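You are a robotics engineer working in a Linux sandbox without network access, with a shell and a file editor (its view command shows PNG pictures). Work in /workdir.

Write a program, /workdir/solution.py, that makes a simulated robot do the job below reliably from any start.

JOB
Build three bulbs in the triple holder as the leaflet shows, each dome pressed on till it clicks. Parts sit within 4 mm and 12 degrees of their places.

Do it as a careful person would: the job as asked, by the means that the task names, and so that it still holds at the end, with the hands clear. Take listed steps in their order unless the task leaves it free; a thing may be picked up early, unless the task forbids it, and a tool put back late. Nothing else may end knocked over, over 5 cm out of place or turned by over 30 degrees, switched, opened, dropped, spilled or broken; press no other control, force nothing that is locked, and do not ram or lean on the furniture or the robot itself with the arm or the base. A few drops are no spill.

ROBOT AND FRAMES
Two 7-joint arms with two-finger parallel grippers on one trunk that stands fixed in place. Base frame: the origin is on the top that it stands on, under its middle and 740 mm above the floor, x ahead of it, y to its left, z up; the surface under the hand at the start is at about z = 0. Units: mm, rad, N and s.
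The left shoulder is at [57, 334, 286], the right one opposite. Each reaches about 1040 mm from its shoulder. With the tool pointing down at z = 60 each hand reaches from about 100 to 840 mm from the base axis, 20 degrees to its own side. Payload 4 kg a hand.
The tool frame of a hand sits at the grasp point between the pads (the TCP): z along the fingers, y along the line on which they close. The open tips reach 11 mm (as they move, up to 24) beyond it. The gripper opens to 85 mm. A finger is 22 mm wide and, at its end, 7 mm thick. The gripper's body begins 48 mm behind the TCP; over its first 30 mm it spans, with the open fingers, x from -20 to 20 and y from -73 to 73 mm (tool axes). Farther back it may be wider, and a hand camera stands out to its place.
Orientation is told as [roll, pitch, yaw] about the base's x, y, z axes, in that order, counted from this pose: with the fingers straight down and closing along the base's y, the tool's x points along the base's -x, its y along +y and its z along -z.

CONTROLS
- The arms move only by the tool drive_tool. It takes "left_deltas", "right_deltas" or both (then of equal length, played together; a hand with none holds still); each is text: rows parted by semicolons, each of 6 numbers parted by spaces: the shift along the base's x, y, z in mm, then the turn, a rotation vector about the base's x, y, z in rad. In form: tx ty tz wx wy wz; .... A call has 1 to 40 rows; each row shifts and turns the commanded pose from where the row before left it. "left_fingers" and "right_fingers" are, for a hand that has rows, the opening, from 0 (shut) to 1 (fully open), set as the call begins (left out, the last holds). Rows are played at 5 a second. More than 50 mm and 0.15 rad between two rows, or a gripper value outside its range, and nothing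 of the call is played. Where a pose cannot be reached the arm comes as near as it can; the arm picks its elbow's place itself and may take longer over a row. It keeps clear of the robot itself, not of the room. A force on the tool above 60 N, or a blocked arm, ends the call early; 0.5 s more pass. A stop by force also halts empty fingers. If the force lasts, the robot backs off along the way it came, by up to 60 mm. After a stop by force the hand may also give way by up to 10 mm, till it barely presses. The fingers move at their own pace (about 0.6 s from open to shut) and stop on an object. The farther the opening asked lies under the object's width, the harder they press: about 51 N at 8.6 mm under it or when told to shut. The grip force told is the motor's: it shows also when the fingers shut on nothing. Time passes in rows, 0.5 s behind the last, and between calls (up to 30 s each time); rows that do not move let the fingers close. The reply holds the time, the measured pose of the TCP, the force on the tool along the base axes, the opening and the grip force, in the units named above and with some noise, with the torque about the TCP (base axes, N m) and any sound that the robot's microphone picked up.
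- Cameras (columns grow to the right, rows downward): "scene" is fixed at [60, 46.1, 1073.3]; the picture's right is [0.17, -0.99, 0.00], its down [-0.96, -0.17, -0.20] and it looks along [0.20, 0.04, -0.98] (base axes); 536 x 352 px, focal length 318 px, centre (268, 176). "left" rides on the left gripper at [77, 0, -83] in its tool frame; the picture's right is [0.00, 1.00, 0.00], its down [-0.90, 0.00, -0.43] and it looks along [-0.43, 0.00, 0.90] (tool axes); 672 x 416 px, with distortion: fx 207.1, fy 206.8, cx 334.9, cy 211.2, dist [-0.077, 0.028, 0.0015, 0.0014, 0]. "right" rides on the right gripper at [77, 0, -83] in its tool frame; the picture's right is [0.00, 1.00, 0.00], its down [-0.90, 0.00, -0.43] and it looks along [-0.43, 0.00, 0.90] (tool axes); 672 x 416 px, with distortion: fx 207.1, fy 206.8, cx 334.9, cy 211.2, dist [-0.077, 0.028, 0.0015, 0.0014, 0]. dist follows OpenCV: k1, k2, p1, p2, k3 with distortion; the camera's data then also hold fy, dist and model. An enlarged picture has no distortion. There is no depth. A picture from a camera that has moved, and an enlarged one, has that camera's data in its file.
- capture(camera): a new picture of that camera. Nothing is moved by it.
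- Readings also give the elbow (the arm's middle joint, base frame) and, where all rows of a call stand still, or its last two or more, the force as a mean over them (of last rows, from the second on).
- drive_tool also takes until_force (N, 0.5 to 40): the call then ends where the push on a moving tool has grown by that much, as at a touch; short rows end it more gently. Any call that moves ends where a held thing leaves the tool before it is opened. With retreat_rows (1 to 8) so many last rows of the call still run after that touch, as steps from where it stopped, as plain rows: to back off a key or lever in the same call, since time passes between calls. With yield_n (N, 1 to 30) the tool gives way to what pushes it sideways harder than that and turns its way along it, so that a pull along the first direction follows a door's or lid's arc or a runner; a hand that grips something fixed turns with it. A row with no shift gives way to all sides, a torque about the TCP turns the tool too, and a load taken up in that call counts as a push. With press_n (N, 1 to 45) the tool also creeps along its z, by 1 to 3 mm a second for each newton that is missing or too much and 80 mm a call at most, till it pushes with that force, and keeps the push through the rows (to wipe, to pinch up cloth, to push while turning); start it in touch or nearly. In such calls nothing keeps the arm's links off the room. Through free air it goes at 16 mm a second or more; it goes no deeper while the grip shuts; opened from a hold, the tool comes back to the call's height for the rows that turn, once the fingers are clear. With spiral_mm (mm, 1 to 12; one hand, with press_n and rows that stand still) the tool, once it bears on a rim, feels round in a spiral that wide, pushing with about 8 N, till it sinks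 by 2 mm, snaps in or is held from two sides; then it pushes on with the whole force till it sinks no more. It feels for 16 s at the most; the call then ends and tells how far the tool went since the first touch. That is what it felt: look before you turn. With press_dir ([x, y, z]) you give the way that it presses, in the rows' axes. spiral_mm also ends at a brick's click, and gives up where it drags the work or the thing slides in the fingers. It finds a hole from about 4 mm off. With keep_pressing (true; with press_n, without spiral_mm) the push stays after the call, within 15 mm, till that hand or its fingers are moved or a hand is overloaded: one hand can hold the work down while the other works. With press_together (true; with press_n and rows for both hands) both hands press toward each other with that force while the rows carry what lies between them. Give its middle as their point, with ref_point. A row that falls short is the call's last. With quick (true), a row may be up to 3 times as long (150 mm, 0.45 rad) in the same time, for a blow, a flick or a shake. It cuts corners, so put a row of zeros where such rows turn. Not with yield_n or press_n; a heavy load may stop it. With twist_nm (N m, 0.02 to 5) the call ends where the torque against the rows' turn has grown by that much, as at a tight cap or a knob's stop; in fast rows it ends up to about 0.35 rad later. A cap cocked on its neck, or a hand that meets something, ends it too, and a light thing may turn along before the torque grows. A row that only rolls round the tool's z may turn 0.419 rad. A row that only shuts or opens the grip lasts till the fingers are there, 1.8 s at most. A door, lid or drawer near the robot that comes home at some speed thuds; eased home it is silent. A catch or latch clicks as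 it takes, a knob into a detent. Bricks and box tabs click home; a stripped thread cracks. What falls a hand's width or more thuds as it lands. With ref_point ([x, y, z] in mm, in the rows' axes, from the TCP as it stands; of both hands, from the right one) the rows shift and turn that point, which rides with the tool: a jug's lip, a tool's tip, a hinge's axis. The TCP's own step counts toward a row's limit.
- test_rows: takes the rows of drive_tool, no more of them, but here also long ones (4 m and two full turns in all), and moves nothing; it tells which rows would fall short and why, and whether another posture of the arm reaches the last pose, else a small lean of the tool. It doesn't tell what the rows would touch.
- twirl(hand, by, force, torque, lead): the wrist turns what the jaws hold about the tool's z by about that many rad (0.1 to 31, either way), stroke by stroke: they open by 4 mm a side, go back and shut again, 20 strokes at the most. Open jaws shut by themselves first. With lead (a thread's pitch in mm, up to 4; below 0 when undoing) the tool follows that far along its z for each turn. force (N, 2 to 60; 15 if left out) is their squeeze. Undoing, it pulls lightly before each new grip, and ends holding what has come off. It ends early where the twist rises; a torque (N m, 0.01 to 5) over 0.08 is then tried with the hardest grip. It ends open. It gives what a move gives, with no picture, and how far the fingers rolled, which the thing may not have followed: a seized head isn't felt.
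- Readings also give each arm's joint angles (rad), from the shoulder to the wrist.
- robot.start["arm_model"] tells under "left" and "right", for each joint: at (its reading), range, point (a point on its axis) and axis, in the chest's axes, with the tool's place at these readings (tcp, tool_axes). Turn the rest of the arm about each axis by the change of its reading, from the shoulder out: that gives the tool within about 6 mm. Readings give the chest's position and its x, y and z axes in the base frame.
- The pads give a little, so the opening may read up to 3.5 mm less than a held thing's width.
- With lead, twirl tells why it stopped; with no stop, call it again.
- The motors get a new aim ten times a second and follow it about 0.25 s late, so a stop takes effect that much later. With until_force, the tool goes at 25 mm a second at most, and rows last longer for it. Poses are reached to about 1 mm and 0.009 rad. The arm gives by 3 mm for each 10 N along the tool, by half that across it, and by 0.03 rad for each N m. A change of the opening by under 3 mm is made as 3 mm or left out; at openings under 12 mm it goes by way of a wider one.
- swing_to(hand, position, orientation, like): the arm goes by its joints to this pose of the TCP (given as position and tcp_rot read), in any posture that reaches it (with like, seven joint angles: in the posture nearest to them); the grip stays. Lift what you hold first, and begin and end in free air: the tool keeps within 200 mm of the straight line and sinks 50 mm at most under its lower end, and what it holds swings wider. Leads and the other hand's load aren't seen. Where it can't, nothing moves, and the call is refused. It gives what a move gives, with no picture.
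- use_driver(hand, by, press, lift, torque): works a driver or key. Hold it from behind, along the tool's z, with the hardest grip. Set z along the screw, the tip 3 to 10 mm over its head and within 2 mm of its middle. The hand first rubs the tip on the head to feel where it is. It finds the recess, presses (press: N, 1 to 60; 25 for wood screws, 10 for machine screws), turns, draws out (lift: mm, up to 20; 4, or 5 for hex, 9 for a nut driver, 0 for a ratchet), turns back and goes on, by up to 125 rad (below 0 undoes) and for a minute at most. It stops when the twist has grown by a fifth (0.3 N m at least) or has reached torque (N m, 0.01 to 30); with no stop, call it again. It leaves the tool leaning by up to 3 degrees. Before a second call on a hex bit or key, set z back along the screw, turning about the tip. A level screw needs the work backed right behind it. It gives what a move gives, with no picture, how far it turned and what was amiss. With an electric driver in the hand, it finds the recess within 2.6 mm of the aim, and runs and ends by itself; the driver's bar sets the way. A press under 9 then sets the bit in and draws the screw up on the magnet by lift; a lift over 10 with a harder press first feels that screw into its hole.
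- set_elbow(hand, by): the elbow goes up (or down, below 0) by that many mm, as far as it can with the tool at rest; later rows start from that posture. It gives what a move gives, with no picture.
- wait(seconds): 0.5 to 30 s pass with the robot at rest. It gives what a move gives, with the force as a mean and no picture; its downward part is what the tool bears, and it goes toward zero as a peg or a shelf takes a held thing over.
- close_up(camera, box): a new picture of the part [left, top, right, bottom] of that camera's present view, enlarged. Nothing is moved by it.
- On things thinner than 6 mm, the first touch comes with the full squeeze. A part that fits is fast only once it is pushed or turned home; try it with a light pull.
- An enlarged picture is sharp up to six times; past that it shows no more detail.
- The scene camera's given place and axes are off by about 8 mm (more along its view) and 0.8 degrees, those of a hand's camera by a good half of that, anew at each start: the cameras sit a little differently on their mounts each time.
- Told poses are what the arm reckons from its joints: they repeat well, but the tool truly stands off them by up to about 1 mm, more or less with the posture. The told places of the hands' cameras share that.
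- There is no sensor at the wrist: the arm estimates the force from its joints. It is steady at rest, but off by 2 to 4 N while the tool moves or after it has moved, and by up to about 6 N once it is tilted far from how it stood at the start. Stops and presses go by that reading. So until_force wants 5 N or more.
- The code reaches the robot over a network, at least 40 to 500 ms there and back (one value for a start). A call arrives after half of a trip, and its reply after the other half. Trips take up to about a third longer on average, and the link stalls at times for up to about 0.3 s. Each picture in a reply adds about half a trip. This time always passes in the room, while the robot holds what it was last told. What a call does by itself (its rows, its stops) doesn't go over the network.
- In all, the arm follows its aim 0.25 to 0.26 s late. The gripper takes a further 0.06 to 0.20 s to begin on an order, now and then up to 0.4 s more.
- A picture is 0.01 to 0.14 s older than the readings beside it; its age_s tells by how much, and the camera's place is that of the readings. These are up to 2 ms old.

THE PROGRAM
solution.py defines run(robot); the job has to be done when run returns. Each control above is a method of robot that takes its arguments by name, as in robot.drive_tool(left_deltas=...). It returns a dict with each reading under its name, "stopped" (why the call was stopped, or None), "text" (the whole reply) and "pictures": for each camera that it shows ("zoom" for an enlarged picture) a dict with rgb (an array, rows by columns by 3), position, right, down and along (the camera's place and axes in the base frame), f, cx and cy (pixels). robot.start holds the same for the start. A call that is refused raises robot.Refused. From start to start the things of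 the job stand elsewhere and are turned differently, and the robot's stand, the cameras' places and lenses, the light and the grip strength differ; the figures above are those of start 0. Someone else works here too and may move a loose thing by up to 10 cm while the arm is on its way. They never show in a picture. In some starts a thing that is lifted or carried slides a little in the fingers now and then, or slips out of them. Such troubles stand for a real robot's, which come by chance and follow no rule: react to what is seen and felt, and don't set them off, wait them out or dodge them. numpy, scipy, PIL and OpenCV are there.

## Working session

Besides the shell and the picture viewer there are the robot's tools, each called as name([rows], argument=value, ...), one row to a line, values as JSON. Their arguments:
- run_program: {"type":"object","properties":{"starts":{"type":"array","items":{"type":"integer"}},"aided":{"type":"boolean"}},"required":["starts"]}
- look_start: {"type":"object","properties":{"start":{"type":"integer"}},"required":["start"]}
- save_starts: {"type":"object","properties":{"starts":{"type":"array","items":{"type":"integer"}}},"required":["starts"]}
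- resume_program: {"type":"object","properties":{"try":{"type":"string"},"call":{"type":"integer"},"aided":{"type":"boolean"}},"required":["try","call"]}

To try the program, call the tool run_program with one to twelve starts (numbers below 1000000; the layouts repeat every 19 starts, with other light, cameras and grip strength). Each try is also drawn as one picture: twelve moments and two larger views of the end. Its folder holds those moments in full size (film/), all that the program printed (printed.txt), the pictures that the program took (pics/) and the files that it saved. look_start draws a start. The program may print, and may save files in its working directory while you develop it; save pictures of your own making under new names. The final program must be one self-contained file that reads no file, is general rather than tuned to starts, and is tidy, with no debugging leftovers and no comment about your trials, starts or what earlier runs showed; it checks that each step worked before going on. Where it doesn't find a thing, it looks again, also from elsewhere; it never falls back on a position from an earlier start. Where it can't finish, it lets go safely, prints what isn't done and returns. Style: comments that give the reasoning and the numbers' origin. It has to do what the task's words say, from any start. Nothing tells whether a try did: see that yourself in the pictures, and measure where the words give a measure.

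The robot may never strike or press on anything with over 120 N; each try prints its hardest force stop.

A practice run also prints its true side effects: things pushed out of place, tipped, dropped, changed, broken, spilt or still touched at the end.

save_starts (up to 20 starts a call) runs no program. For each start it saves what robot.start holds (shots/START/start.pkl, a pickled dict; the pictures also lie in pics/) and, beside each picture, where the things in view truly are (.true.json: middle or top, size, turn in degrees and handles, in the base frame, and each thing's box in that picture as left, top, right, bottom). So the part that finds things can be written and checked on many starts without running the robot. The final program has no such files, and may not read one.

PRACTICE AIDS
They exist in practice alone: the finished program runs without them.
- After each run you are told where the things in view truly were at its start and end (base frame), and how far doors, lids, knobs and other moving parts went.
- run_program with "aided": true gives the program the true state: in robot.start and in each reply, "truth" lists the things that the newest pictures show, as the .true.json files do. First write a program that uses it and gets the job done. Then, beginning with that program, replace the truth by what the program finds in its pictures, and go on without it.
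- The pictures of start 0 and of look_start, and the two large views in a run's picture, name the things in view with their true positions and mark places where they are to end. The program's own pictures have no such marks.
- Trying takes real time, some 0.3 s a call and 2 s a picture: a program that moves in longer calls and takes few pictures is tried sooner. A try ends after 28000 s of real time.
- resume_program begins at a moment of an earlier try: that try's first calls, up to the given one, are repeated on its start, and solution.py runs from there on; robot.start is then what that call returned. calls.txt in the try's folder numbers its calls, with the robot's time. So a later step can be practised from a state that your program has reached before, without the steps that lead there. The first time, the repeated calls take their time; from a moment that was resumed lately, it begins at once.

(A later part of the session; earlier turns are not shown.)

```bash
cd /workdir; cat src/e_arm.py; cat dev/p1.py; cat tmp/off.py; cat tmp/t1.py
```

```text
# ---------------------------------------------------------------------------------------------
# The arms
# ---------------------------------------------------------------------------------------------

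UPPER_ARM, FOREARM, WRIST_TO_TCP = 420.8, 314.4, 309.5
HOME_RADIUS, HOME_HEIGHT = 310.0, 410.0  # high enough for the fingers to pass over the leaflet
ROUTE_HEIGHTS = (0, 90, 130, 170, 210, 260, 320, 380, 430)
NEAR, WIDE = 3.0, 12.0  # the room to leave when going straight up or down, and when travelling


def rows_text(poses):
    return ";".join(" ".join(f"{value:.5f}" for value in np.r_[b[:3, 3] - a[:3, 3], turn_between(a, b)])
                    for a, b in zip(poses, poses[1:]))


class Link:
    """The robot, its two arms and their latest readings."""

    def __init__(self, robot, room):
        self.robot, self.readings = robot, robot.start
        self.arms = [Arm(side, self, room) for side in SHOULDERS]

    def other(self, arm):
        return next(other for other in self.arms if other is not arm)

    def call(self, control, **arguments):
        """Use a control that moves something, and keep its readings."""
        try:
            self.readings = getattr(self.robot, control)(**arguments)
        except self.robot.Refused as refusal:
            raise Trouble(f"{control} was refused: {refusal}") from refusal
        return self.readings

    def robot_pieces(self, viewer):
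        """Convex pieces that hold as much of the robot as the viewer's camera may see."""
        ball = lathe((40, -45), (60, 0), (40, 45))[::4]
        pieces = [solid_points(solid) for solid in BASES + MAST[:2]]
        for arm in self.arms:
            joints = [arm.shoulder, np.array(self.readings[arm.side + "_elbow"])]
            if arm is not viewer:
                joints.append(apply(arm.pose, [0, 0, -WRIST_TO_TCP]))
                pieces.append(apply(arm.pose, hand_points(arm.gap)))
            pieces += [loft(a + ball, b + ball, 8) for a, b in zip(joints, joints[1:])]
        return pieces


class Arm:
    """One arm with its hand and camera. It keeps its elbow up, over the line to its wrist."""

    def __init__(self, side, link, room):
        self.side, self.link, self.room = side, link, room
        self.shoulder = SHOULDERS[side]
        self.outward = 1 if side == "left" else -1
        self.lens = link.readings["pictures"][side]
        self.cast = colour_cast(self.lens)
        self.fix = np.zeros(6)   # the camera's shift and turn on its mount
        self.holder = None       # the holder's pose by this arm's own reckoning
        self.load = None         # points on what the hand holds, in the tool frame
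        self.parked = False

    def read(self, name):
        return self.link.readings[f"{self.side}_{name}"]

    @property
    def pose(self):
        pose = shift(*self.read("position"))
        pose[:3, :3] = Rotation.from_euler("xyz", self.read("tcp_rot")).as_matrix() @ np.diag([-1, 1, -1])
        return pose

    @property
    def gap(self):
        return float(np.clip(self.read("finger_gap"), 0, FULL_GAP))

    # -- kinematics --

    def joints(self, pose):
        """The joint angles for a pose with the elbow up, or None where that is out of reach."""
        wrist = apply(pose, [0, 0, -WRIST_TO_TCP]) - self.shoulder
        span, level = np.linalg.norm(wrist), np.hypot(wrist[0], wrist[1])
        # The elbow's stop keeps the wrist 244 mm from the shoulder; stretched out it is 735.
        if not 250 < span < 722 or level < 170:
            return None
        azimuth = bearing(wrist)
        lift = np.arctan2(level, wrist[2]) - np.arccos(
            (span ** 2 + UPPER_ARM ** 2 - FOREARM ** 2) / (2 * UPPER_ARM * span))
        elbow = np.arccos((span ** 2 - UPPER_ARM ** 2 - FOREARM ** 2) / (2 * UPPER_ARM * FOREARM))
        hand = (turn(z=azimuth) @ turn(y=lift + elbow)).T @ pose @ turn(z=np.pi)
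        bend = np.arccos(np.clip(hand[2, 2], -1, 1))
        if bend > 1.95:
            return None
        sign = self.outward
        return np.array([-sign * azimuth, lift, 0, elbow, sign * bearing(hand[:2, 2]), bend,
                         sign * np.arctan2(hand[2, 1], -hand[2, 0])])

    def coordinates(self, pose):
        """The wrist's bearing, the camera's heading counted from it, and the tool's tilt."""
        axis = np.cross([0, 0, -1], pose[:3, 2])
        tilt = axis * np.arctan2(np.linalg.norm(axis), -pose[2, 2]) / max(np.linalg.norm(axis), 1e-9)
        azimuth = bearing(apply(pose, [0, 0, -WRIST_TO_TCP]) - self.shoulder)
        return azimuth, wrap(bearing((turn(*tilt).T @ pose)[:2, 0]) - azimuth), tilt

    def twist(self, pose):
        """How far the last joint is from its middle; its stop is at 3.05."""
        return abs(self.coordinates(pose)[1])

    def can_reach(self, pose):
        return self.joints(pose) is not None and self.twist(pose) < 2.9

    def leg(self, start, end, count, arc=False):
        """Poses from start to end, straight or round the shoulder, never through the last
        joint's stop."""
        (azimuth0, twist0, tilt0), (azimuth1, twist1, tilt1) = map(self.coordinates, (start, end))
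        a, b = start[:3, 3] - self.shoulder, end[:3, 3] - self.shoulder
        sweep = wrap(bearing(b) - bearing(a)) if arc else 0.0
        b = apply(turn(z=-sweep), b)
        poses = []
        for t in np.linspace(0, 1, count + 1):
            point = self.shoulder + apply(turn(z=sweep * t), a + (b - a) * t)
            heading = azimuth0 + twist0 + (wrap(azimuth1 - azimuth0) + twist1 - twist0) * t
            poses.append(shift(*point) @ turn(*(tilt0 + (tilt1 - tilt0) * t)) @ turn(z=heading) @ DOWN)
        return poses

    def row_count(self, start, end, arc=False, step=35.0):
        """Rows for a leg, inside the limits of 50 mm and 0.15 rad a row."""
        poses = self.leg(start, end, 6, arc)
        return max(int(np.ceil(6 * max(np.linalg.norm(b[:3, 3] - a[:3, 3]) / step,
                                       np.linalg.norm(turn_between(a, b)) / 0.125)))
                   for a, b in zip(poses, poses[1:])) or 1

    # -- planning --

    def clearance(self, poses, gap=None, load=None, without=None):
        """How near the hand, with its load, comes to anything in these poses."""
        points = hand_points(self.gap if gap is None else gap)
        if load is not None:
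            points = np.vstack([points, load])
        other, others = self.link.other(self), []
        if other.parked:
            x, y, z = other.pose[:3, 3]
            others = [Solid(x, y, 0, 0, 0, 90, z + 360, z - 25)]
        return self.room.clearance(np.vstack([apply(pose, points) for pose in poses]), without, others)

    def routes(self, start, end, gap=None, load=None):
        """Free ways between two poses, the lowest first: back along the tool, across, and in.
        A route is a list of legs (start, end, arc)."""
        def backed(pose, height):
            return pose @ shift(z=-max(height - pose[2, 3], 0) / max(-pose[2, 2], 0.7))

        def free(a, b, arc, room):
            poses = self.leg(a, b, 2 * self.row_count(a, b, arc), arc)
            return (all(self.can_reach(pose) for pose in poses[2::2])
                    and self.clearance(poses, gap, load) >= room)

        # A pose that is hemmed in may be left, as long as the hand comes no nearer to anything.
        leave = min(NEAR, self.clearance([start], gap, load) - 0.5)
        lowest = min(start[2, 3], end[2, 3])
        for height in ROUTE_HEIGHTS:
            if 0 < height <= lowest:
                continue
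            a, b = backed(start, height), backed(end, height)
            if not (free(start, a, False, leave) and free(b, end, False, NEAR)):
                return
            for arc in (False, True):
                if free(a, b, arc, WIDE):
                    legs = [(start, a, False), (a, b, arc), (b, end, False)]
                    yield [leg for leg in legs if not np.allclose(leg[0], leg[1], atol=1e-4)]

    def test(self, legs):
        """Whether the robot finds all of these legs in reach, without meeting itself."""
        poses = [self.pose]
        for a, b, arc in legs:
            poses += self.leg(a, b, int(np.ceil(self.row_count(a, b, arc) / 5)), arc)[1:]
        try:
            reply = self.link.robot.test_rows(**{self.side + "_deltas": rows_text(poses[:41])})
        except self.link.robot.Refused:
            return False
        return "every row is in reach" in reply["text"]

    # -- moving --

    def drive(self, poses, gap=None, **options):
        """Play poses as rows; a stop is a trouble unless a touch was asked for."""
        if gap is not None:
            options[self.side + "_fingers"] = float(np.clip(gap / FULL_GAP, 0, 1))
        self.parked = False
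        for first in range(0, len(poses) - 1, 40):
            reply = self.link.call("drive_tool", **options,
                                   **{self.side + "_deltas": rows_text(poses[first:first + 41])})
            if "left the tool" in (reply["stopped"] or ""):
                self.load = None
                raise Trouble("the part slipped from the fingers")
            if reply["stopped"]:
                if "until_force" in options or "press_n" in options:
                    break
                raise Trouble(f"the {self.side} arm was stopped: {reply['stopped']}")
        return reply

    def move(self, end, arc=False, step=35.0, within=4.0, gap=None):
        """Go to a pose by one leg. Rows count from the measured pose, so that a rest left by
        friction or by a press is made up in the next round."""
        for _ in range(4):
            start = self.pose
            self.drive(self.leg(start, end, self.row_count(start, end, arc, step), arc), gap)
            miss = np.linalg.norm(self.pose[:3, 3] - end[:3, 3])
            askew = np.linalg.norm(turn_between(self.pose, end))
            if miss < within and askew < within / 100 + 0.003:
                return
        if miss > 4 or askew > 0.04:
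            raise Trouble(f"the {self.side} arm fell {miss:.0f} mm short")

    def follow(self, legs):
        for _, end, arc in legs:
            self.move(end, arc)

    def route_to(self, end, then=()):
        """A free route from here that the robot can play, along with the legs after it."""
        for legs in itertools.islice(self.routes(self.pose, end, load=self.load), 4):
            if not legs + list(then) or self.test(legs + list(then)):
                return legs
        return None

    def go(self, end):
        legs = self.route_to(end)
        if legs is None:
            raise Trouble(f"no free way for the {self.side} arm")
        self.follow(legs)

    def set_gap(self, gap):
        self.drive([self.pose] * 4, gap)

    def rest_pose(self, outward, twist=0.0):
        """A pose high over the bench, turned to the arm's own side by `outward`."""
        azimuth = self.outward * outward
        x, y, _ = self.shoulder + apply(turn(z=azimuth), [HOME_RADIUS, 0, 0])
        return tool_pose([x, y, HOME_HEIGHT], azimuth + twist)

    def square_up(self):
        """High up and away from the walls, swing into the posture with the elbow up."""
        home = self.rest_pose(-15 * DEG)
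        angles = Rotation.from_matrix(home[:3, :3] @ np.diag([-1, 1, -1])).as_euler("xyz")
        self.link.call("swing_to", hand=self.side, position=home[:3, 3].tolist(),
                       orientation=angles.tolist(), like=self.joints(home).tolist())

    def park(self):
        """Stand aside, as far out as the walls allow."""
        if self.parked:
            return
        for outward in np.arange(60, -16, -15) * DEG:
            pose = self.rest_pose(outward)
            if self.clearance([pose], FULL_GAP) > 25:
                self.go(pose)
                self.parked = True
                return

    # -- looking --

    def capture(self):
        return View(self.link.robot.capture(camera=self.side)["pictures"][self.side], self)

    def close_up(self, points):
        """An enlarged picture that holds these points."""
        x, y, z = (apply(np.linalg.inv(self.pose), points) - CAMERA).T
        # The camera is turned 25.5 degrees toward the fingers.
        depth, down = np.maximum(0.9026 * z - 0.4305 * x, 1), -0.9026 * x - 0.4305 * z
        flat = np.c_[y / depth, down / depth].clip(-2, 2)
        r2 = (flat ** 2).sum(1, keepdims=True)
        k1, k2 = self.lens["dist"][:2]
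        uv = flat * (1 + k1 * r2 + k2 * r2 ** 2) * self.lens["f"] + [self.lens["cx"], self.lens["cy"]]
        size = np.array(self.lens["rgb"].shape[1::-1])
        # Past six times a picture shows no more; the margin allows for the camera's errors.
        half = size / 2 * np.clip(((np.ptp(uv, axis=0) + 24) / size).max(), 1 / 6, 1)
        middle = np.clip((uv.min(0) + uv.max(0)) / 2, half, size - half)
        box = [int(value) for value in np.r_[middle - half, middle + half]]
        return View(self.link.robot.close_up(camera=self.side, box=box)["pictures"]["zoom"], self)

    def view_poses(self, point, height, headings=None, without=None):
        """Poses from which the camera sees a point, each with a cost: the best look straight
        down from about `height` above it."""
        here = self.pose
        headings = np.arange(12) * 30 * DEG if headings is None else headings
        for heading, slant, rise in itertools.product(headings, (0, 0.2, 0.45, 0.7), (0, 70, 150, 250)):
            above = height + rise
            eye = point + apply(turn(z=heading), [slant * above, 0, above])
            pose = tool_pose(eye, heading) @ shift(*-CAMERA)
            if self.can_reach(pose):
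                swing = abs(self.coordinates(pose)[1] - self.coordinates(here)[1])
                yield (4 * slant + rise / 150 + 0.12 * swing + 0.1 * self.twist(pose) ** 2
                       + apart(pose[:3, 3], self.shoulder) / 1500), pose

    def sees(self, pose, point, without=None):
        """Whether the hand is free in this pose and nothing stands in the camera's way."""
        sight = loft(np.atleast_2d(point), np.atleast_2d(apply(pose, CAMERA)), 30)[5:]
        return (self.clearance([pose], FULL_GAP) > WIDE
                and (self.room.leaflet is None or distance_to(self.room.solids(without), sight) > 12))


import pickle,time
def print(*a): open("log.txt","a").write(" ".join(map(str,a))+"\n")
def dump(view,name):
    a=view.arm
    pickle.dump(dict(picture=view.picture,side=a.side,readings={k:v for k,v in a.link.readings.items() if k not in('pictures','truth')},fix=a.fix,cast=a.cast),open(name+'.pkl','wb'))
STATIONS=((430,-480),(200,-560),(430,-180),(190,-130),(190,130),(430,130),(330,430))
def run(robot):
    room=Room(); link=Link(robot,room)
    for arm in link.arms:
        v=View(arm.lens,arm); room.add_floor(v); dump(v,'start_'+arm.side)
    print('outline',cv2.approxPolyDP(room.outline,15,True)[:,0].tolist())
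    for arm in sorted(link.arms,key=lambda a:a.outward*a.pose[1,3]):
        p=arm.pose
        for q in (shift(z=HOME_HEIGHT-p[2,3])@p, shift(*(arm.rest_pose(-15*DEG)[:3,3]-p[:3,3]))@p):
            s=arm.pose; n=int(np.linalg.norm(q[:3,3]-s[:3,3])/35)+1
            r=arm.drive([shift(*((q[:3,3]-s[:3,3])*t))@s for t in np.linspace(0,1,n+1)])
            print(arm.side,r['clock'],arm.read('position'),arm.read('joint angles'),arm.read('elbow'),'reach' in r['text'])
    for arm in link.arms:
        arm.square_up(); print(arm.side,link.readings['clock'],arm.read('position'),arm.read('joint angles'),arm.read('elbow'))
    k=0
    for x,y in STATIONS:
        arm=link.arms[0] if y>0 else link.arms[1]
        t=time.process_time()
        try:
            link.other(arm).park()
            P=np.array([x,y,0.])
            for cost,pose in sorted(arm.view_poses(P,420),key=lambda c:c[0]):
                if arm.sees(pose,P):
                    legs=arm.route_to(pose)
                    if legs is not None: break
            else: print('no view',P); continue
            arm.follow(legs)
        except Trouble as e:
            print('TROUBLE',e); continue
        v=arm.capture(); room.add_floor(v); dump(v,f'sv{k}'); k+=1
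        print((x,y),round(cost,2),link.readings['clock'],arm.read('position'),arm.read('tcp_rot'),arm.read('joint angles'),arm.read('elbow'),'cpu',round(time.process_time()-t,1))
    print('outline',cv2.approxPolyDP(room.outline,15,True)[:,0].tolist())
import glob,pickle,json,types,time,sys,os
src=''.join(open(f).read() for f in sorted(glob.glob('/workdir/src/[a-z]_*.py')))
exec(compile(src,'/workdir/tmp/all.py','exec')); open('/workdir/tmp/all.py','w').write(src)
np.set_printoptions(precision=2,suppress=True,linewidth=170)
EXTRA={0:[('lamp driver',185,-191,170)],1:[('diode plate',131,-651,0)],5:[('lamp driver',111,-398,-18)],8:[('lamp driver',86,-419,-176)],15:[('lamp driver',122,-441,7),('housing board',205,159,-63)],17:[('diode plate',126,-470,0)]}
def truth(s):
    s%=19; th={}
    for c in('scene','left','right'):
        for t in json.load(open(f'/workdir/shots/{s}/pics/000_{c}.true.json'))['things']: th[(t['name'],*t['centre'][:2])]=t['yaw']
    return [(*k,v) for k,v in th.items()]+EXTRA.get(s,[])
NAME={'housing':'bulb housing','driver':'lamp driver','diode plate':'diode plate','dome':'bulb dome'}
def rundir(s): return glob.glob(f'/workdir/runs/01[234]_start{s}')[0]
def load(f,room=None,fix=None):
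    d=pickle.load(open(f,'rb'))
    rd=dict(d['readings']); rd['pictures']={'left':d['picture'],'right':d['picture']}
    link=Link(types.SimpleNamespace(start=rd),room or Room()); arm=[a for a in link.arms if a.side==d['side']][0]
    arm.cast=d['cast']; arm.fix=d['fix'] if fix is None else fix
    v=View(d['picture'],arm); v.d=d; return v
def overlay(v,sets,sc=1,col=(255,0,255),im=None):
    if im is None: im=cv2.resize(v.picture['rgb'],None,fx=sc,fy=sc,interpolation=cv2.INTER_CUBIC)[...,::-1].copy()
    for P in sets:
        P=P[v.depth(P)>5]
        if len(P)<3: continue
        uv=v.pixels(P); uv=uv[hull_of(uv)]
        cv2.polylines(im,[np.round(((uv+.5)*sc-.5)*16).astype(np.int32)],True,col,1,cv2.LINE_AA,4)
    return im
def survey(s):
    room=Room(); R=rundir(s)
    V=[load(f,room) for f in sorted(glob.glob(R+'/start_*.pkl'))+sorted(glob.glob(R+'/sv*.pkl'))]
    for v in V: room.add_floor(v)
    return room,V
exec(open('/workdir/tmp/off.py').read())
for s in map(int,sys.argv[1:]) if len(sys.argv)>1 else range(19):
    t0=time.time(); room,V=survey(s); T=truth(s); t1=time.time()
    try:
        room.find_leaflet(); room.find_boards(V)
    except Trouble as e: print(s,e); continue
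    t2=time.time()
    L=[t for t in T if t[0]=='leaflet'][0]; l=room.leaflet
    out=f'{s} leaf d=({l.x-L[1]:.0f},{l.y-L[2]:.0f},{np.degrees(l.yaw)-L[3]:.0f}) boards '+' '.join(f'({b.x:.0f},{b.y:.0f},{np.degrees(wrap(b.yaw,np.pi)):.0f})' for b in room.boards)
    room.note_parts(V); t3=time.time()
    errs=[];left=[t for t in T if t[0] in NAME.values()];lo=1
    for p in room.parts:
        t=min(left,key=lambda t:apart(t[1:],p.pose[:2,3])) if left else None
        if t is None or apart(t[1:],p.pose[:2,3])>25 or t[0]!=NAME[p.kind.name] or not p.upright: out+=f'\n    BAD {p.kind.name} {p.middle} z{p.pose[2,2]:.2f} s{p.score:.2f} t{p.trust:.2f} near {t}'
        else: left.remove(t); errs.append(apart(t[1:],p.pose[:2,3])); lo=min(lo,p.score)
    print(out,'| maxerr %.1f minscore %.2f'%(max(errs),lo),'missing',left,'t %.0f %.0f %.0f'%(t1-t0,t2-t1,t3-t2),flush=True)
    pickle.dump((room.outline,tuple(room.leaflet),[tuple(b) for b in room.boards],room.holder,room.green),open(f'/workdir/tmp/room{s}.pkl','wb'))
```

```bash
cd /workdir; cat tmp/cal.py; cat tmp/mont.py; cat tmp/log.sh; ls runs | tr '\n' ' '; ls runs/007* runs/008* runs/010*; cat dev/e7.py
```

```text
import sys,glob; sys.path.insert(0,'/workdir/dev')
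from v0 import *
def shape(s):
    a,b,h,pitch,rf,hf,rc,hc=s
    prim=[rect(a,b,h)]
    for k in(-1,0,1):
        o=[k*pitch,0,0]
        prim.append(np.r_[ring(rf,h,24),ring(rf,hf,24)]+o); prim.append(np.r_[ring(rc,hf,12),ring(rc,hc,12)]+o)
    return prim
out={}
for hand in('right','left'):
    V=[View(pickle.load(open(f,'rb'))[1]) for f in sorted(glob.glob(f'runs/007_start0/cal_{hand}_*.pkl'))]
    x=np.r_[pickle.load(open("tmp/fix0.pkl","rb"))[hand],299.5,-75.5,np.pi/2,135,40,18,90,24,22,18,44.]
    def world(x): return [P@Rz(x[8]).T+[x[6],x[7],0] for P in shape(x[9:])]
    for reach in (6,4,3,2,2,1,1):
        obs=[];W=world(x)
        for v in V:
            v.set(x[:6]); mm=v.p['f']/np.linalg.norm(v.c-[300,-80,12])
            F=v.rgb[...,0]-.6*v.rgb[...,1]
            hs=[hull_samples(v.px(P)) for P in W]
            for k,(I,J,T,N,H) in enumerate(hs):
                uv=v.px(W[k][I]*(1-T)+W[k][J]*T)
                keep=np.ones(len(uv),bool)
                for m in range(1,7):
                    if m!=k: keep&=np.array([cv2.pointPolygonTest(hs[m][4].astype(np.float32),tuple(map(float,p)),True)<-1 for p in uv])
                if k: keep&=np.array([cv2.pointPolygonTest(hs[0][4].astype(np.float32),tuple(map(float,p)),True)>3 for p in uv])
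                if k in(2,4,6):
                    L=shape(x[9:])[k]; L=L[I]*(1-T)+L[J]*T; keep&=np.abs(L[:,1])>7
                e,g=edges(F,uv,N,max(2,reach*mm*.7),1 if k else -1); keep&=g>4
                obs.append((v,k,I[keep],J[keep],T[keep],N[keep],e[keep],mm))
        def res(x,split=False):
            W=world(x); r=[]
            for v in V: v.set(x[:6])
            for v,k,I,J,T,N,e,mm in obs: r.append(((v.px(W[k][I]*(1-T)+W[k][J]*T)-e)*N).sum(1)/mm)
            return r if split else np.r_[np.concatenate(r),(x[11]-18)*30]
        x=least_squares(res,x,loss='cauchy',f_scale=max(.3,reach/8),x_scale='jac',max_nfev=15).x
    r=res(x,True); print(hand,x[:3],np.degrees(x[3:6]),x[6:8],np.degrees(x[8]),x[9:],'mad',np.median(np.abs(np.concatenate(r))))
    out[hand]=x[:6]
    # per-view residual shift
    for v in V:
        def rs(d):
            W=world(x); return np.concatenate([((v.px(W[k][I]*(1-T)+W[k][J]*T+d)-e)*N).sum(1)/mm for vv,k,I,J,T,N,e,mm in obs if vv is v])
        o=least_squares(rs,np.zeros(3),loss='cauchy',f_scale=.2); print('   ',o.x,np.median(np.abs(o.fun)).round(3))
    draw(V[1],[P[:len(P)//2] for P in W[1:]]+[P[len(P)//2:] for P in W[1:]]+[W[0]],f'tmp/{hand}.png',2)
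pickle.dump(out,open('tmp/fix0.pkl','wb'))
import sys,cv2,numpy as np,os
out=sys.argv[1]; cols=int(sys.argv[2]); fs=sys.argv[3:]
sc=float(os.environ.get('SC',1))
ims=[cv2.resize(cv2.imread(f),None,fx=sc,fy=sc,interpolation=cv2.INTER_AREA) for f in fs]
H=max(i.shape[0] for i in ims); W=max(i.shape[1] for i in ims)
rows=(len(ims)+cols-1)//cols
M=np.zeros((rows*H,cols*W,3),np.uint8)
for k,(f,i) in enumerate(zip(fs,ims)):
    i=i.copy(); cv2.putText(i,f.split('/')[-1][:-4],(3,14),0,0.5,(0,255,255),1)
    M[k//cols*H:k//cols*H+i.shape[0],k%cols*W:k%cols*W+i.shape[1]]=i
cv2.imwrite(out,M)
grep -v "^   planar" $1/printed.txt | sed -e "s/\"\(left\|right\) joints allow a turn about the tool's z of: [^\"]*\"//" -e 's/ T \[[^]]*\]//' -e 's/stop None \[\]//' | cut -c1-${2:-260}
002_start1 003_start0 004_start0 005_start0 006_start0 007_start0 008_start0 009_start0 010_start0 011_start0 012_start15 012_start9 013_start0 013_start1 013_start2 013_start3 013_start4 013_start5 013_start6 013_start7 013_start8 014_start10 014_start11 014_start12 014_start13 014_start14 014_start16 014_start17 014_start18 runs/007_start0:
cal_left_0.pkl
cal_left_0.png
cal_left_1.pkl
cal_left_1.png
cal_left_2.pkl
cal_left_2.png
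cal_left_3.pkl
cal_left_3.png
cal_left_4.pkl
cal_left_4.png
cal_left_5.pkl
cal_left_5.png
cal_left_6.pkl
cal_left_6.png
cal_left_7.pkl
cal_left_7.png
cal_left_8.pkl
cal_left_8.png
cal_left_9.pkl
cal_left_9.png
cal_right_0.pkl
cal_right_0.png
cal_right_1.pkl
cal_right_1.png
cal_right_2.pkl
cal_right_2.png
cal_right_3.pkl
cal_right_3.png
cal_right_4.pkl
cal_right_4.png
cal_right_5.pkl
cal_right_5.png
cal_right_6.pkl
cal_right_6.png
cal_right_7.pkl
cal_right_7.png
cal_right_8.pkl
cal_right_8.png
calls.txt
dome_16.pkl
dome_16.png
dome_17.pkl
dome_17.png
dome_18.pkl
dome_18.png
drv_12.pkl
drv_12.png
drv_13.pkl
drv_13.png
drv_14.pkl
drv_14.png
film
film.png
hous_10.pkl
hous_10.png
hous_11.pkl
hous_11.png
hous_12.pkl
hous_12.png
hous_13.pkl
hous_13.png
hous_14.pkl
hous_14.png
hous_15.pkl
hous_15.png
pics
plate_15.pkl
plate_15.png
plate_16.pkl
plate_16.png
printed.txt
sock_10.pkl
sock_10.png
sock_11.pkl
sock_11.png
sock_9.pkl
sock_9.png
solution.py

runs/008_start0:
calls.txt
down_d0.pkl
down_d0.png
down_d1.pkl
down_d1.png
down_d2.pkl
down_d2.png
down_m0.pkl
down_m0.png
down_m1.pkl
down_m1.png
down_m2.pkl
down_m2.png
film
film.png
in_d0.pkl
in_d0.png
in_d1.pkl
in_d1.png
in_d2.pkl
in_d2.png
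in_h0.pkl
in_h0.png
in_h1.pkl
in_h1.png
in_h2.pkl
in_h2.png
in_m0.pkl
in_m0.png
in_m1.pkl
in_m1.png
in_m2.pkl
in_m2.png
in_p0.pkl
in_p0.png
in_p1.pkl
in_p1.png
in_p2.pkl
in_p2.png
over_d0.pkl
over_d0.png
over_d1.pkl
over_d1.png
over_d2.pkl
over_d2.png
over_h0.pkl
over_h0.png
over_h1.pkl
over_h1.png
over_h2.pkl
over_h2.png
over_m0.pkl
over_m0.png
over_m1.pkl
over_m1.png
over_m2.pkl
over_m2.png
over_p0.pkl
over_p0.png
over_p1.pkl
over_p1.png
over_p2.pkl
over_p2.png
pics
pre_d0.pkl
pre_d0.png
pre_d1.pkl
pre_d1.png
pre_d2.pkl
pre_d2.png
pre_h0.pkl
pre_h0.png
pre_h1.pkl
pre_h1.png
pre_h2.pkl
pre_h2.png
pre_m0.pkl
pre_m0.png
pre_m1.pkl
pre_m1.png
pre_m2.pkl
pre_m2.png
pre_p0.pkl
pre_p0.png
pre_p1.pkl
pre_p1.png
pre_p2.pkl
pre_p2.png
printed.txt
seated_d.pkl
seated_d.png
seated_h.pkl
seated_h.png
seated_m.pkl
seated_m.png
seated_p.pkl
seated_p.png
solution.py

runs/010_start0:
calls.txt
down_d0.pkl
down_d0.png
down_d1.pkl
down_d1.png
down_m0.pkl
down_m0.png
down_m1.pkl
down_m1.png
film
film.png
in_d0.pkl
in_d0.png
in_d1.pkl
in_d1.png
in_m0.pkl
in_m0.png
in_m1.pkl
in_m1.png
in_p0.pkl
in_p0.png
in_p1.pkl
in_p1.png
over_d0.pkl
over_d0.png
over_d1.pkl
over_d1.png
over_m0.pkl
over_m0.png
over_m1.pkl
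over_m1.png
over_p0.pkl
over_p0.png
over_p1.pkl
over_p1.png
pics
pre_d0.pkl
pre_d0.png
pre_d1.pkl
pre_d1.png
pre_m0.pkl
pre_m0.png
pre_m1.pkl
pre_m1.png
printed.txt
seated_d.pkl
seated_d.png
seated_d2.pkl
seated_d2.png
seated_m.pkl
seated_m.png
seated_p.pkl
seated_p.png
seated_p2.pkl
seated_p2.png
solution.py
touch_m0.pkl
touch_m0.png
touch_m1.pkl
touch_m1.png
def opening(b,h,mm,n=4): b.move(h,n=n,fingers=mm/85.2)
def go(b,h,p,yaw):
    az=np.arctan2(p[1]-SH[h][1],p[0]-SH[h][0]); polar(b,h,p,wrap(yaw-az-np.pi))
def inhand(b,h,name,dz=20,half=75):
    p,R=b.pose(h); b.zoom(h,p+R[:,2]*dz,half,name)
def ex(b): print('    X',extra(b.r),[k for k in b.r if not k.startswith(('left','right','chest'))])
S=[np.array([299.5,-75.5+90*k]) for k in(1,0,-1)]
def run(robot):
    b=Bot(robot); h='left'; k=0
    def th(tag):
        r=robot.capture(camera='scene'); print('TRUTH',tag,[(t['centre'],t['tilt'],t['foot_top_z']) for t in r['truth'] if 'dome' in t['name']])
    b.cmd[h]=(b.cmd[h][0],rot(np.pi))
    opening(b,h,66); ex(b); b.move(h,(*S[k],165)); opening(b,h,0); b.move(h,(S[k][0]+40,S[k][1],165)); b.zoom(h,(*S[k],92),35,'rest'); th('rest')
    b.move(h,(*S[k],160)); b.move(h,(*S[k],130),step=2,until_force=6); ex(b)
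    for f in (10,15,20,25,30,35,40,45):
        b.move(h,n=6,press_n=f); ex(b)
    b.move(h,(0,0,30)+b.cmd[h][0]); ex(b)
    b.move(h,(0,0,30)+b.cmd[h][0]); ex(b)
    b.cmd[h]=b.pose(h)
    b.move(h,(S[k][0]+40,S[k][1],165)); b.zoom(h,(*S[k],92),35,'pressed'); th('pressed')
    b.move(h,(S[k][0]+40,S[k][1],250)); b.move(h,(400,300,250)); th('pressed')
```

View /workdir/start0/pics/000_scene.png

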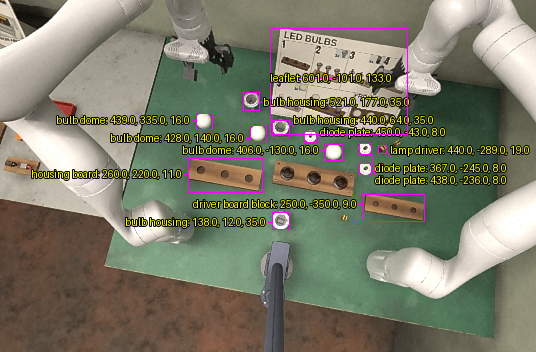

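```bash
cd /workdir; R=runs/007_start0; SC=0.6 python tmp/mont.py tmp/m.png 4 $R/hous_1[0-5].png $R/drv_1[2-4].png $R/plate_15.png $R/dome_16.png $R/sock_9.png; R=runs/010_start0;  SC=0.6 python tmp/mont.py tmp/m2.png 4 $R/{pre,in,over,down}_d0.png $R/{pre,in,over}_p0.png $R/seated_p.png $R/{pre,in,over}_m0.png $R/seated_d.png runs/008_start0/{pre,in,over}_h0.png runs/008_start0/in_h2.png; cat dev/lib0.py
```

```text
import numpy as np, cv2, pickle
from scipy.spatial.transform import Rotation as Rot
R0=np.diag([-1.,1.,-1.])
def Rrpy(rpy): return Rot.from_euler('xyz',rpy).as_matrix()@R0
def rot(yaw=0,pitch=0,roll=0): return Rrpy([roll,pitch,yaw])
def project(p,X):
    X=np.atleast_2d(X)-p['position']
    x=X@p['right']/(X@p['along']); y=X@p['down']/(X@p['along'])
    if 'dist' in p:
        k1,k2,p1,p2,k3=p['dist']; r2=x*x+y*y; g=1+k1*r2+k2*r2*r2
        x,y=x*g+2*p1*x*y+p2*(r2+2*x*x), y*g+p1*(r2+2*y*y)+2*p2*x*y
    return np.c_[p['f']*x+p['cx'],p.get('fy',p['f'])*y+p['cy']]
class Bot:
    def __init__(s,robot):
        s.robot=robot; s.r=robot.start; s.cmd={h:s.pose(h) for h in('left','right')}; s.last={}
    def pose(s,h): return np.array(s.r[h+'_position']),Rrpy(s.r[h+'_tcp_rot'])
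    def brief(s,h,tag=''):
        r=s.r
        print(tag,'t',r['clock'],h,r[h+'_position'],r[h+'_tcp_rot'],'F',r[h+'_ft_force'],'T',r[h+'_wrist_torque'],'gap',r[h+'_finger_gap'],r[h+'_finger_force'],'stop',r['stopped'],[ (k,r[k]) for k in r if 'sound' in k or 'heard' in k])
    def move(s,h,pos=None,R=None,step=40,n=None,fingers=None,tag='',**kw):
        p,Q=s.cmd[h]
        pos=p if pos is None else np.array(pos,float); R=Q if R is None else R
        d=pos-p; rv=Rot.from_matrix(R@Q.T).as_rotvec()
        n=n or int(max(np.ceil(np.linalg.norm(d)/step),np.ceil(np.linalg.norm(rv)/0.12),1))
        row=' '.join(f'{v:.5f}' for v in list(d/n)+list(rv/n))
        if fingers is not None: kw[h+'_fingers']=fingers
        s.r=s.robot.drive_tool(**{h+'_deltas':';'.join([row]*n)},**kw)
        s.cmd[h]=(pos,R)
        m,M=s.pose(h)
        off=np.linalg.norm(m-pos)>4 or Rot.from_matrix(M@R.T).magnitude()>0.03
        if s.r['stopped'] or kw.get('press_n') or off:
            s.cmd[h]=s.pose(h); print('   TEXT:',[l for l in s.r['text'].split('\n') if not l.startswith(('left_','right_','chest','clock'))], s.r[h+'_joint angles'])
        s.brief(h,tag+f' ->{np.round(pos,1)}')
        return s.r
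    def cap(s,c):
        r=s.robot.capture(camera=c); s.last[c]=r['pictures'][c]; return s.last[c]
    def zoom(s,c,X,half=40,name=None):
        p=s.cap(c); u,v=project(p,X)[0]
        H,W=p['rgb'].shape[:2]; hw=half*W/H
        u=np.clip(u,hw,W-hw); v=np.clip(v,half,H-half)
        box=[int(max(u-hw,0)),int(max(v-half,0)),int(min(u+hw,W)),int(min(v+half,H))]
        z=s.robot.close_up(camera=c,box=box)['pictures']['zoom']
        if name:
            pickle.dump((p,z,s.r),open(name+'.pkl','wb')); cv2.imwrite(name+'.png',z['rgb'][...,::-1])
        return z[ WARN:0@0.035] global loadsave.cpp:275 findDecoder imread_('runs/010_start0/pre_p0.png'): can't open/read file: check file path/integrity
Traceback (most recent call last):
  File "/workdir/tmp/mont.py", line 4, in <module>
    ims=[cv2.resize(cv2.imread(f),None,fx=sc,fy=sc,interpolation=cv2.INTER_AREA) for f in fs]
         ~~~~~~~~~~^^^^^^^^^^^^^^^^^^^^^^^^^^^^^^^^^^^^^^^^^^^^^^^^^^^^^^^^^^^^^
cv2.error: OpenCV(4.12.0) /io/opencv/modules/imgproc/src/resize.cpp:4208: error: (-215:Assertion failed) !ssize.empty() in function 'resize'
```

View /workdir/tmp/m.png

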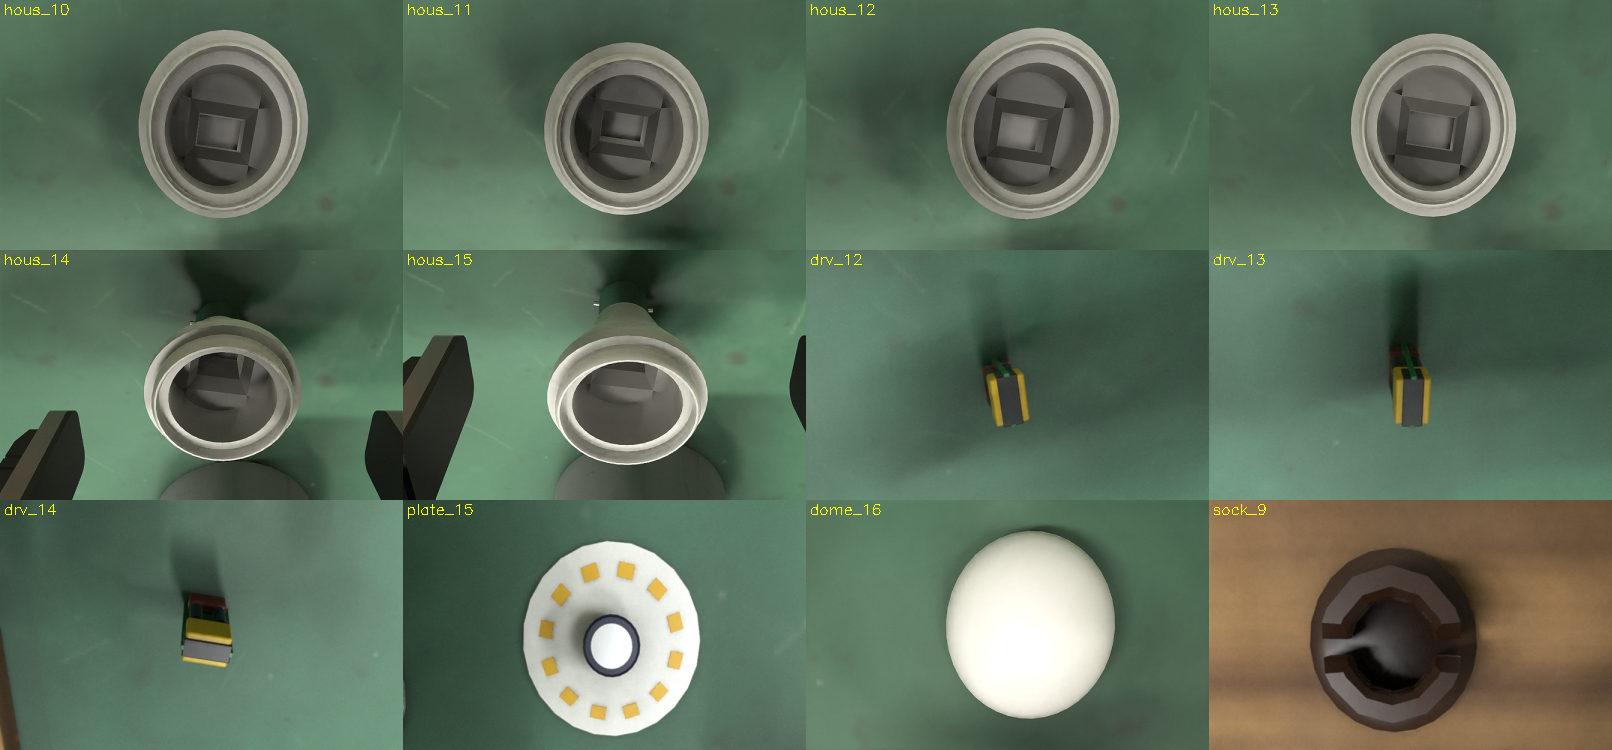

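View /workdir/tmp/m2.png

```text
The path /workdir/tmp/m2.png does not exist. Please provide a valid path.
```

```bash
cd /workdir; R=runs/010_start0;  SC=0.6 python tmp/mont.py tmp/m2.png 4 $R/{pre,in,over,down}_d0.png runs/008_start0/pre_p0.png $R/{in,over}_p0.png $R/seated_p.png $R/{pre,in,over}_m0.png $R/seated_d.png runs/008_start0/{pre,in,over}_h0.png runs/008_start0/in_h2.png
```

```text
(no output)
```

View /workdir/tmp/m2.png

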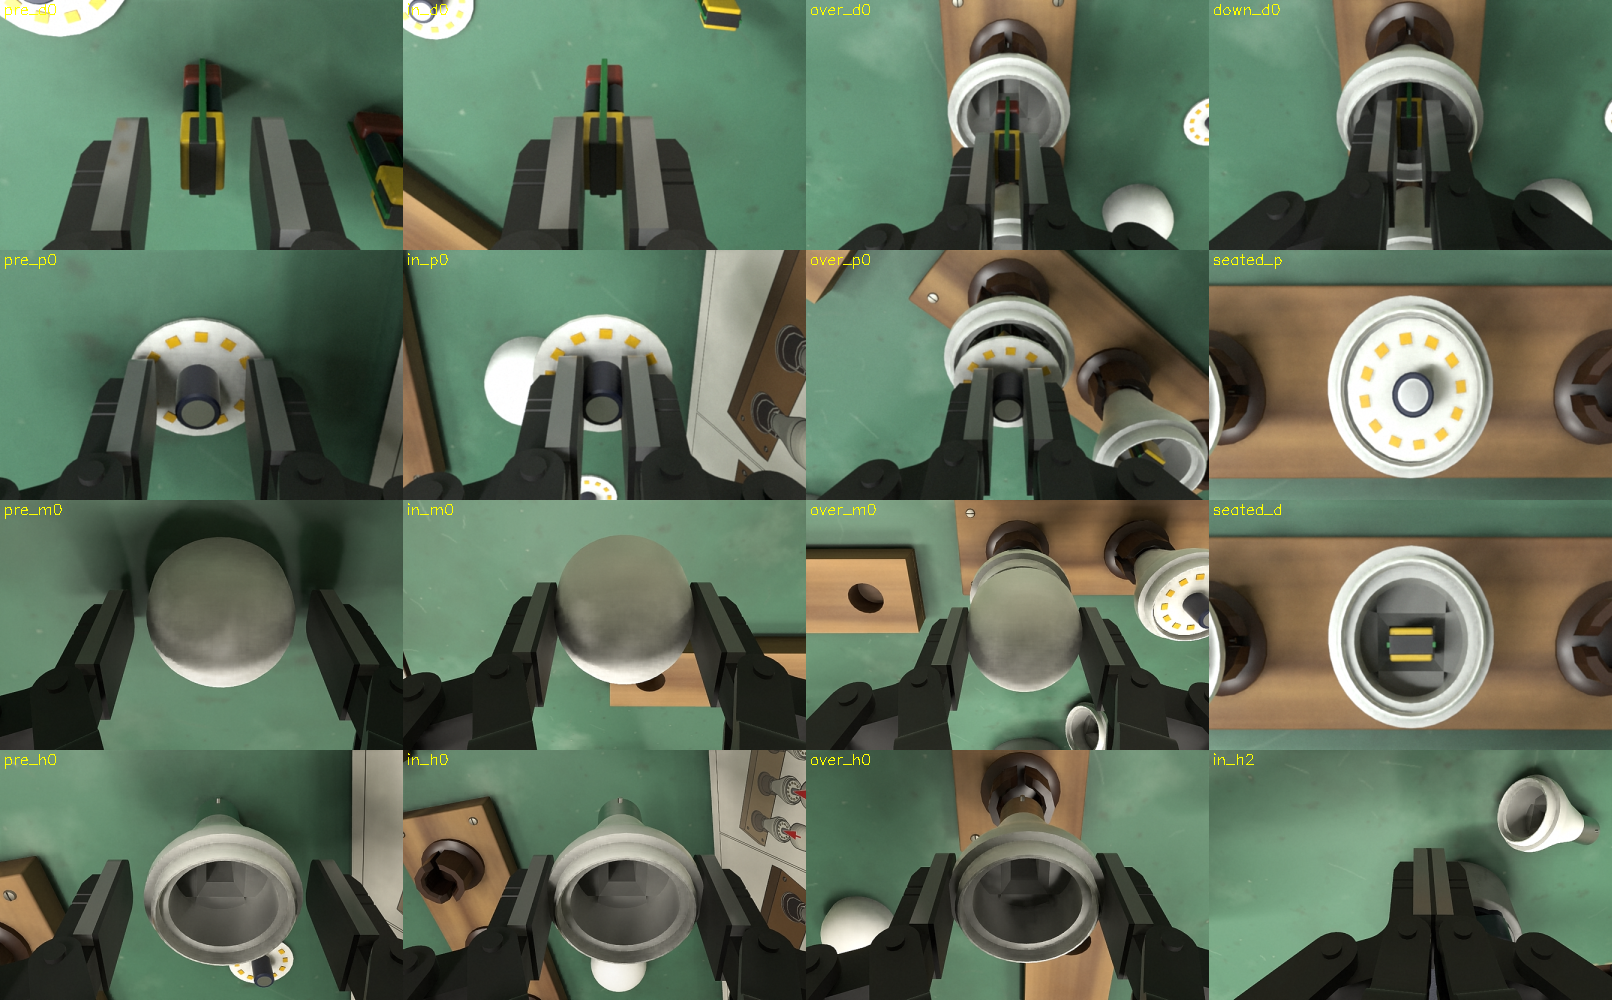

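```bash
cd /workdir; df -h . | tail -1; du -sh runs; grep -i -E "driver|dome" runs/010_start0/printed.txt | cut -c1-300 | head; grep -n "m0\|m1" -A3 runs/010_start0/printed.txt | cut -c1-260 | head -60; cat dev/e6.py
```

```text
/dev/vda        252G  2.2G   80G   3% /
696M	runs
def opening(b,h,mm,n=4): b.move(h,n=n,fingers=mm/85.2)
def go(b,h,p,yaw):
    az=np.arctan2(p[1]-SH[h][1],p[0]-SH[h][0]); polar(b,h,p,wrap(yaw-az-np.pi))
def inhand(b,h,name,dz=20,half=75):
    p,R=b.pose(h); b.zoom(h,p+R[:,2]*dz,half,name)
def ex(b): print('    X',extra(b.r))
S=[np.array([299.5,-75.5+90*k]) for k in(1,0,-1)]
def run(robot):
    b=Bot(robot); h='left'
    b.cmd[h]=(b.cmd[h][0],rot(np.pi))
    def th(tag):
        r=robot.capture(camera='scene'); print('TRUTH',tag,[(t['centre'],t['tilt']) for t in r['truth'] if 'housing' in t['name'] and 'bulb' in t['name']])
    th('start')
    go(b,h,(215,-30,165),np.radians(172)); th('half')
    go(b,h,(138,12,150),np.radians(172)); th('above'); b.cap(h)
    opening(b,h,66); th('opened')
    b.move(h,(138,12,120)); th('120')
    b.move(h,(138,12,100)); th('100'); b.cap(h)
    b.move(h,(138,12,170))
    polar(b,h,(400,450,250),0)
    h='right'
    for k,(x,y,yaw) in enumerate(((440,-289,226),(467,-334,129))):
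        go(b,h,(x,y,150),np.radians(yaw)); opening(b,h,24); b.move(h,(x,y,80)); b.move(h,(x,y,54),step=10); inhand(b,h,f'pre_d{k}',30,45); opening(b,h,0); b.move(h,(x,y,170)); inhand(b,h,f'in_d{k}',30,45)
        go(b,h,(*S[k],170),np.radians(270)); b.move(h,(*S[k],140)); inhand(b,h,f'over_d{k}',40,70)
        b.move(h,(*S[k],(111,100)[k]),step=3,until_force=8); ex(b); inhand(b,h,f'down_d{k}',20,70)
        b.move(h,(*S[k],111)); opening(b,h,13.5); ex(b); b.move(h,(*S[k],170),step=10)
    view(b,h,np.array([*S[1],70]),(0,0),260,np.pi,40,'seated_d')
    view(b,h,np.array([*S[1],70]),(60,0),220,np.pi,40,'seated_d2')
    for k,(x,y) in enumerate(((450,-43),(367,-245))):
        go(b,h,(x,y,150),np.radians(270 if k==0 else 200)); opening(b,h,26); b.move(h,(x,y,50)); b.move(h,(x,y,29),step=10); opening(b,h,0); b.move(h,(x,y,150)); inhand(b,h,f'in_p{k}',25,55)
        go(b,h,(*S[k],150),np.radians(220)); b.move(h,(*S[k],130)); inhand(b,h,f'over_p{k}',30,70)
        b.move(h,(*S[k],108),step=3,until_force=8); ex(b); opening(b,h,20); b.move(h,(*S[k],150))
    view(b,h,np.array([*S[1],70]),(0,0),260,np.pi,40,'seated_p')
    view(b,h,np.array([*S[1],90]),(77,0),210,np.pi,40,'seated_p2')
    polar(b,h,(400,-400,250),0)
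    h='left'
    for k,(x,y) in enumerate(((439,335),(428,140))):
        go(b,h,(x,y,160),np.radians((180,90,90)[k])); opening(b,h,66); b.move(h,(x,y,50)); b.move(h,(x,y,24),step=10); inhand(b,h,f'pre_m{k}',10); opening(b,h,0); b.move(h,(x,y,160)); inhand(b,h,f'in_m{k}',10)
        go(b,h,(*S[k],160),np.radians(180)); b.move(h,(*S[k],130)); inhand(b,h,f'over_m{k}',20,90)
        b.move(h,(*S[k],100),step=2,until_force=8); ex(b); inhand(b,h,f'touch_m{k}',20,90)
        for f in ((10,15,20,25,30,35,40,45),(45,))[k]:
            b.move(h,n=10,press_n=f); ex(b)
        inhand(b,h,f'down_m{k}',20,90)
        opening(b,h,66); b.move(h,(*S[k],160))
    view(b,h,np.array([*S[1],70]),(150,0),240,np.pi,70,'seated_m')
    polar(b,h,(400,450,250),0)
```

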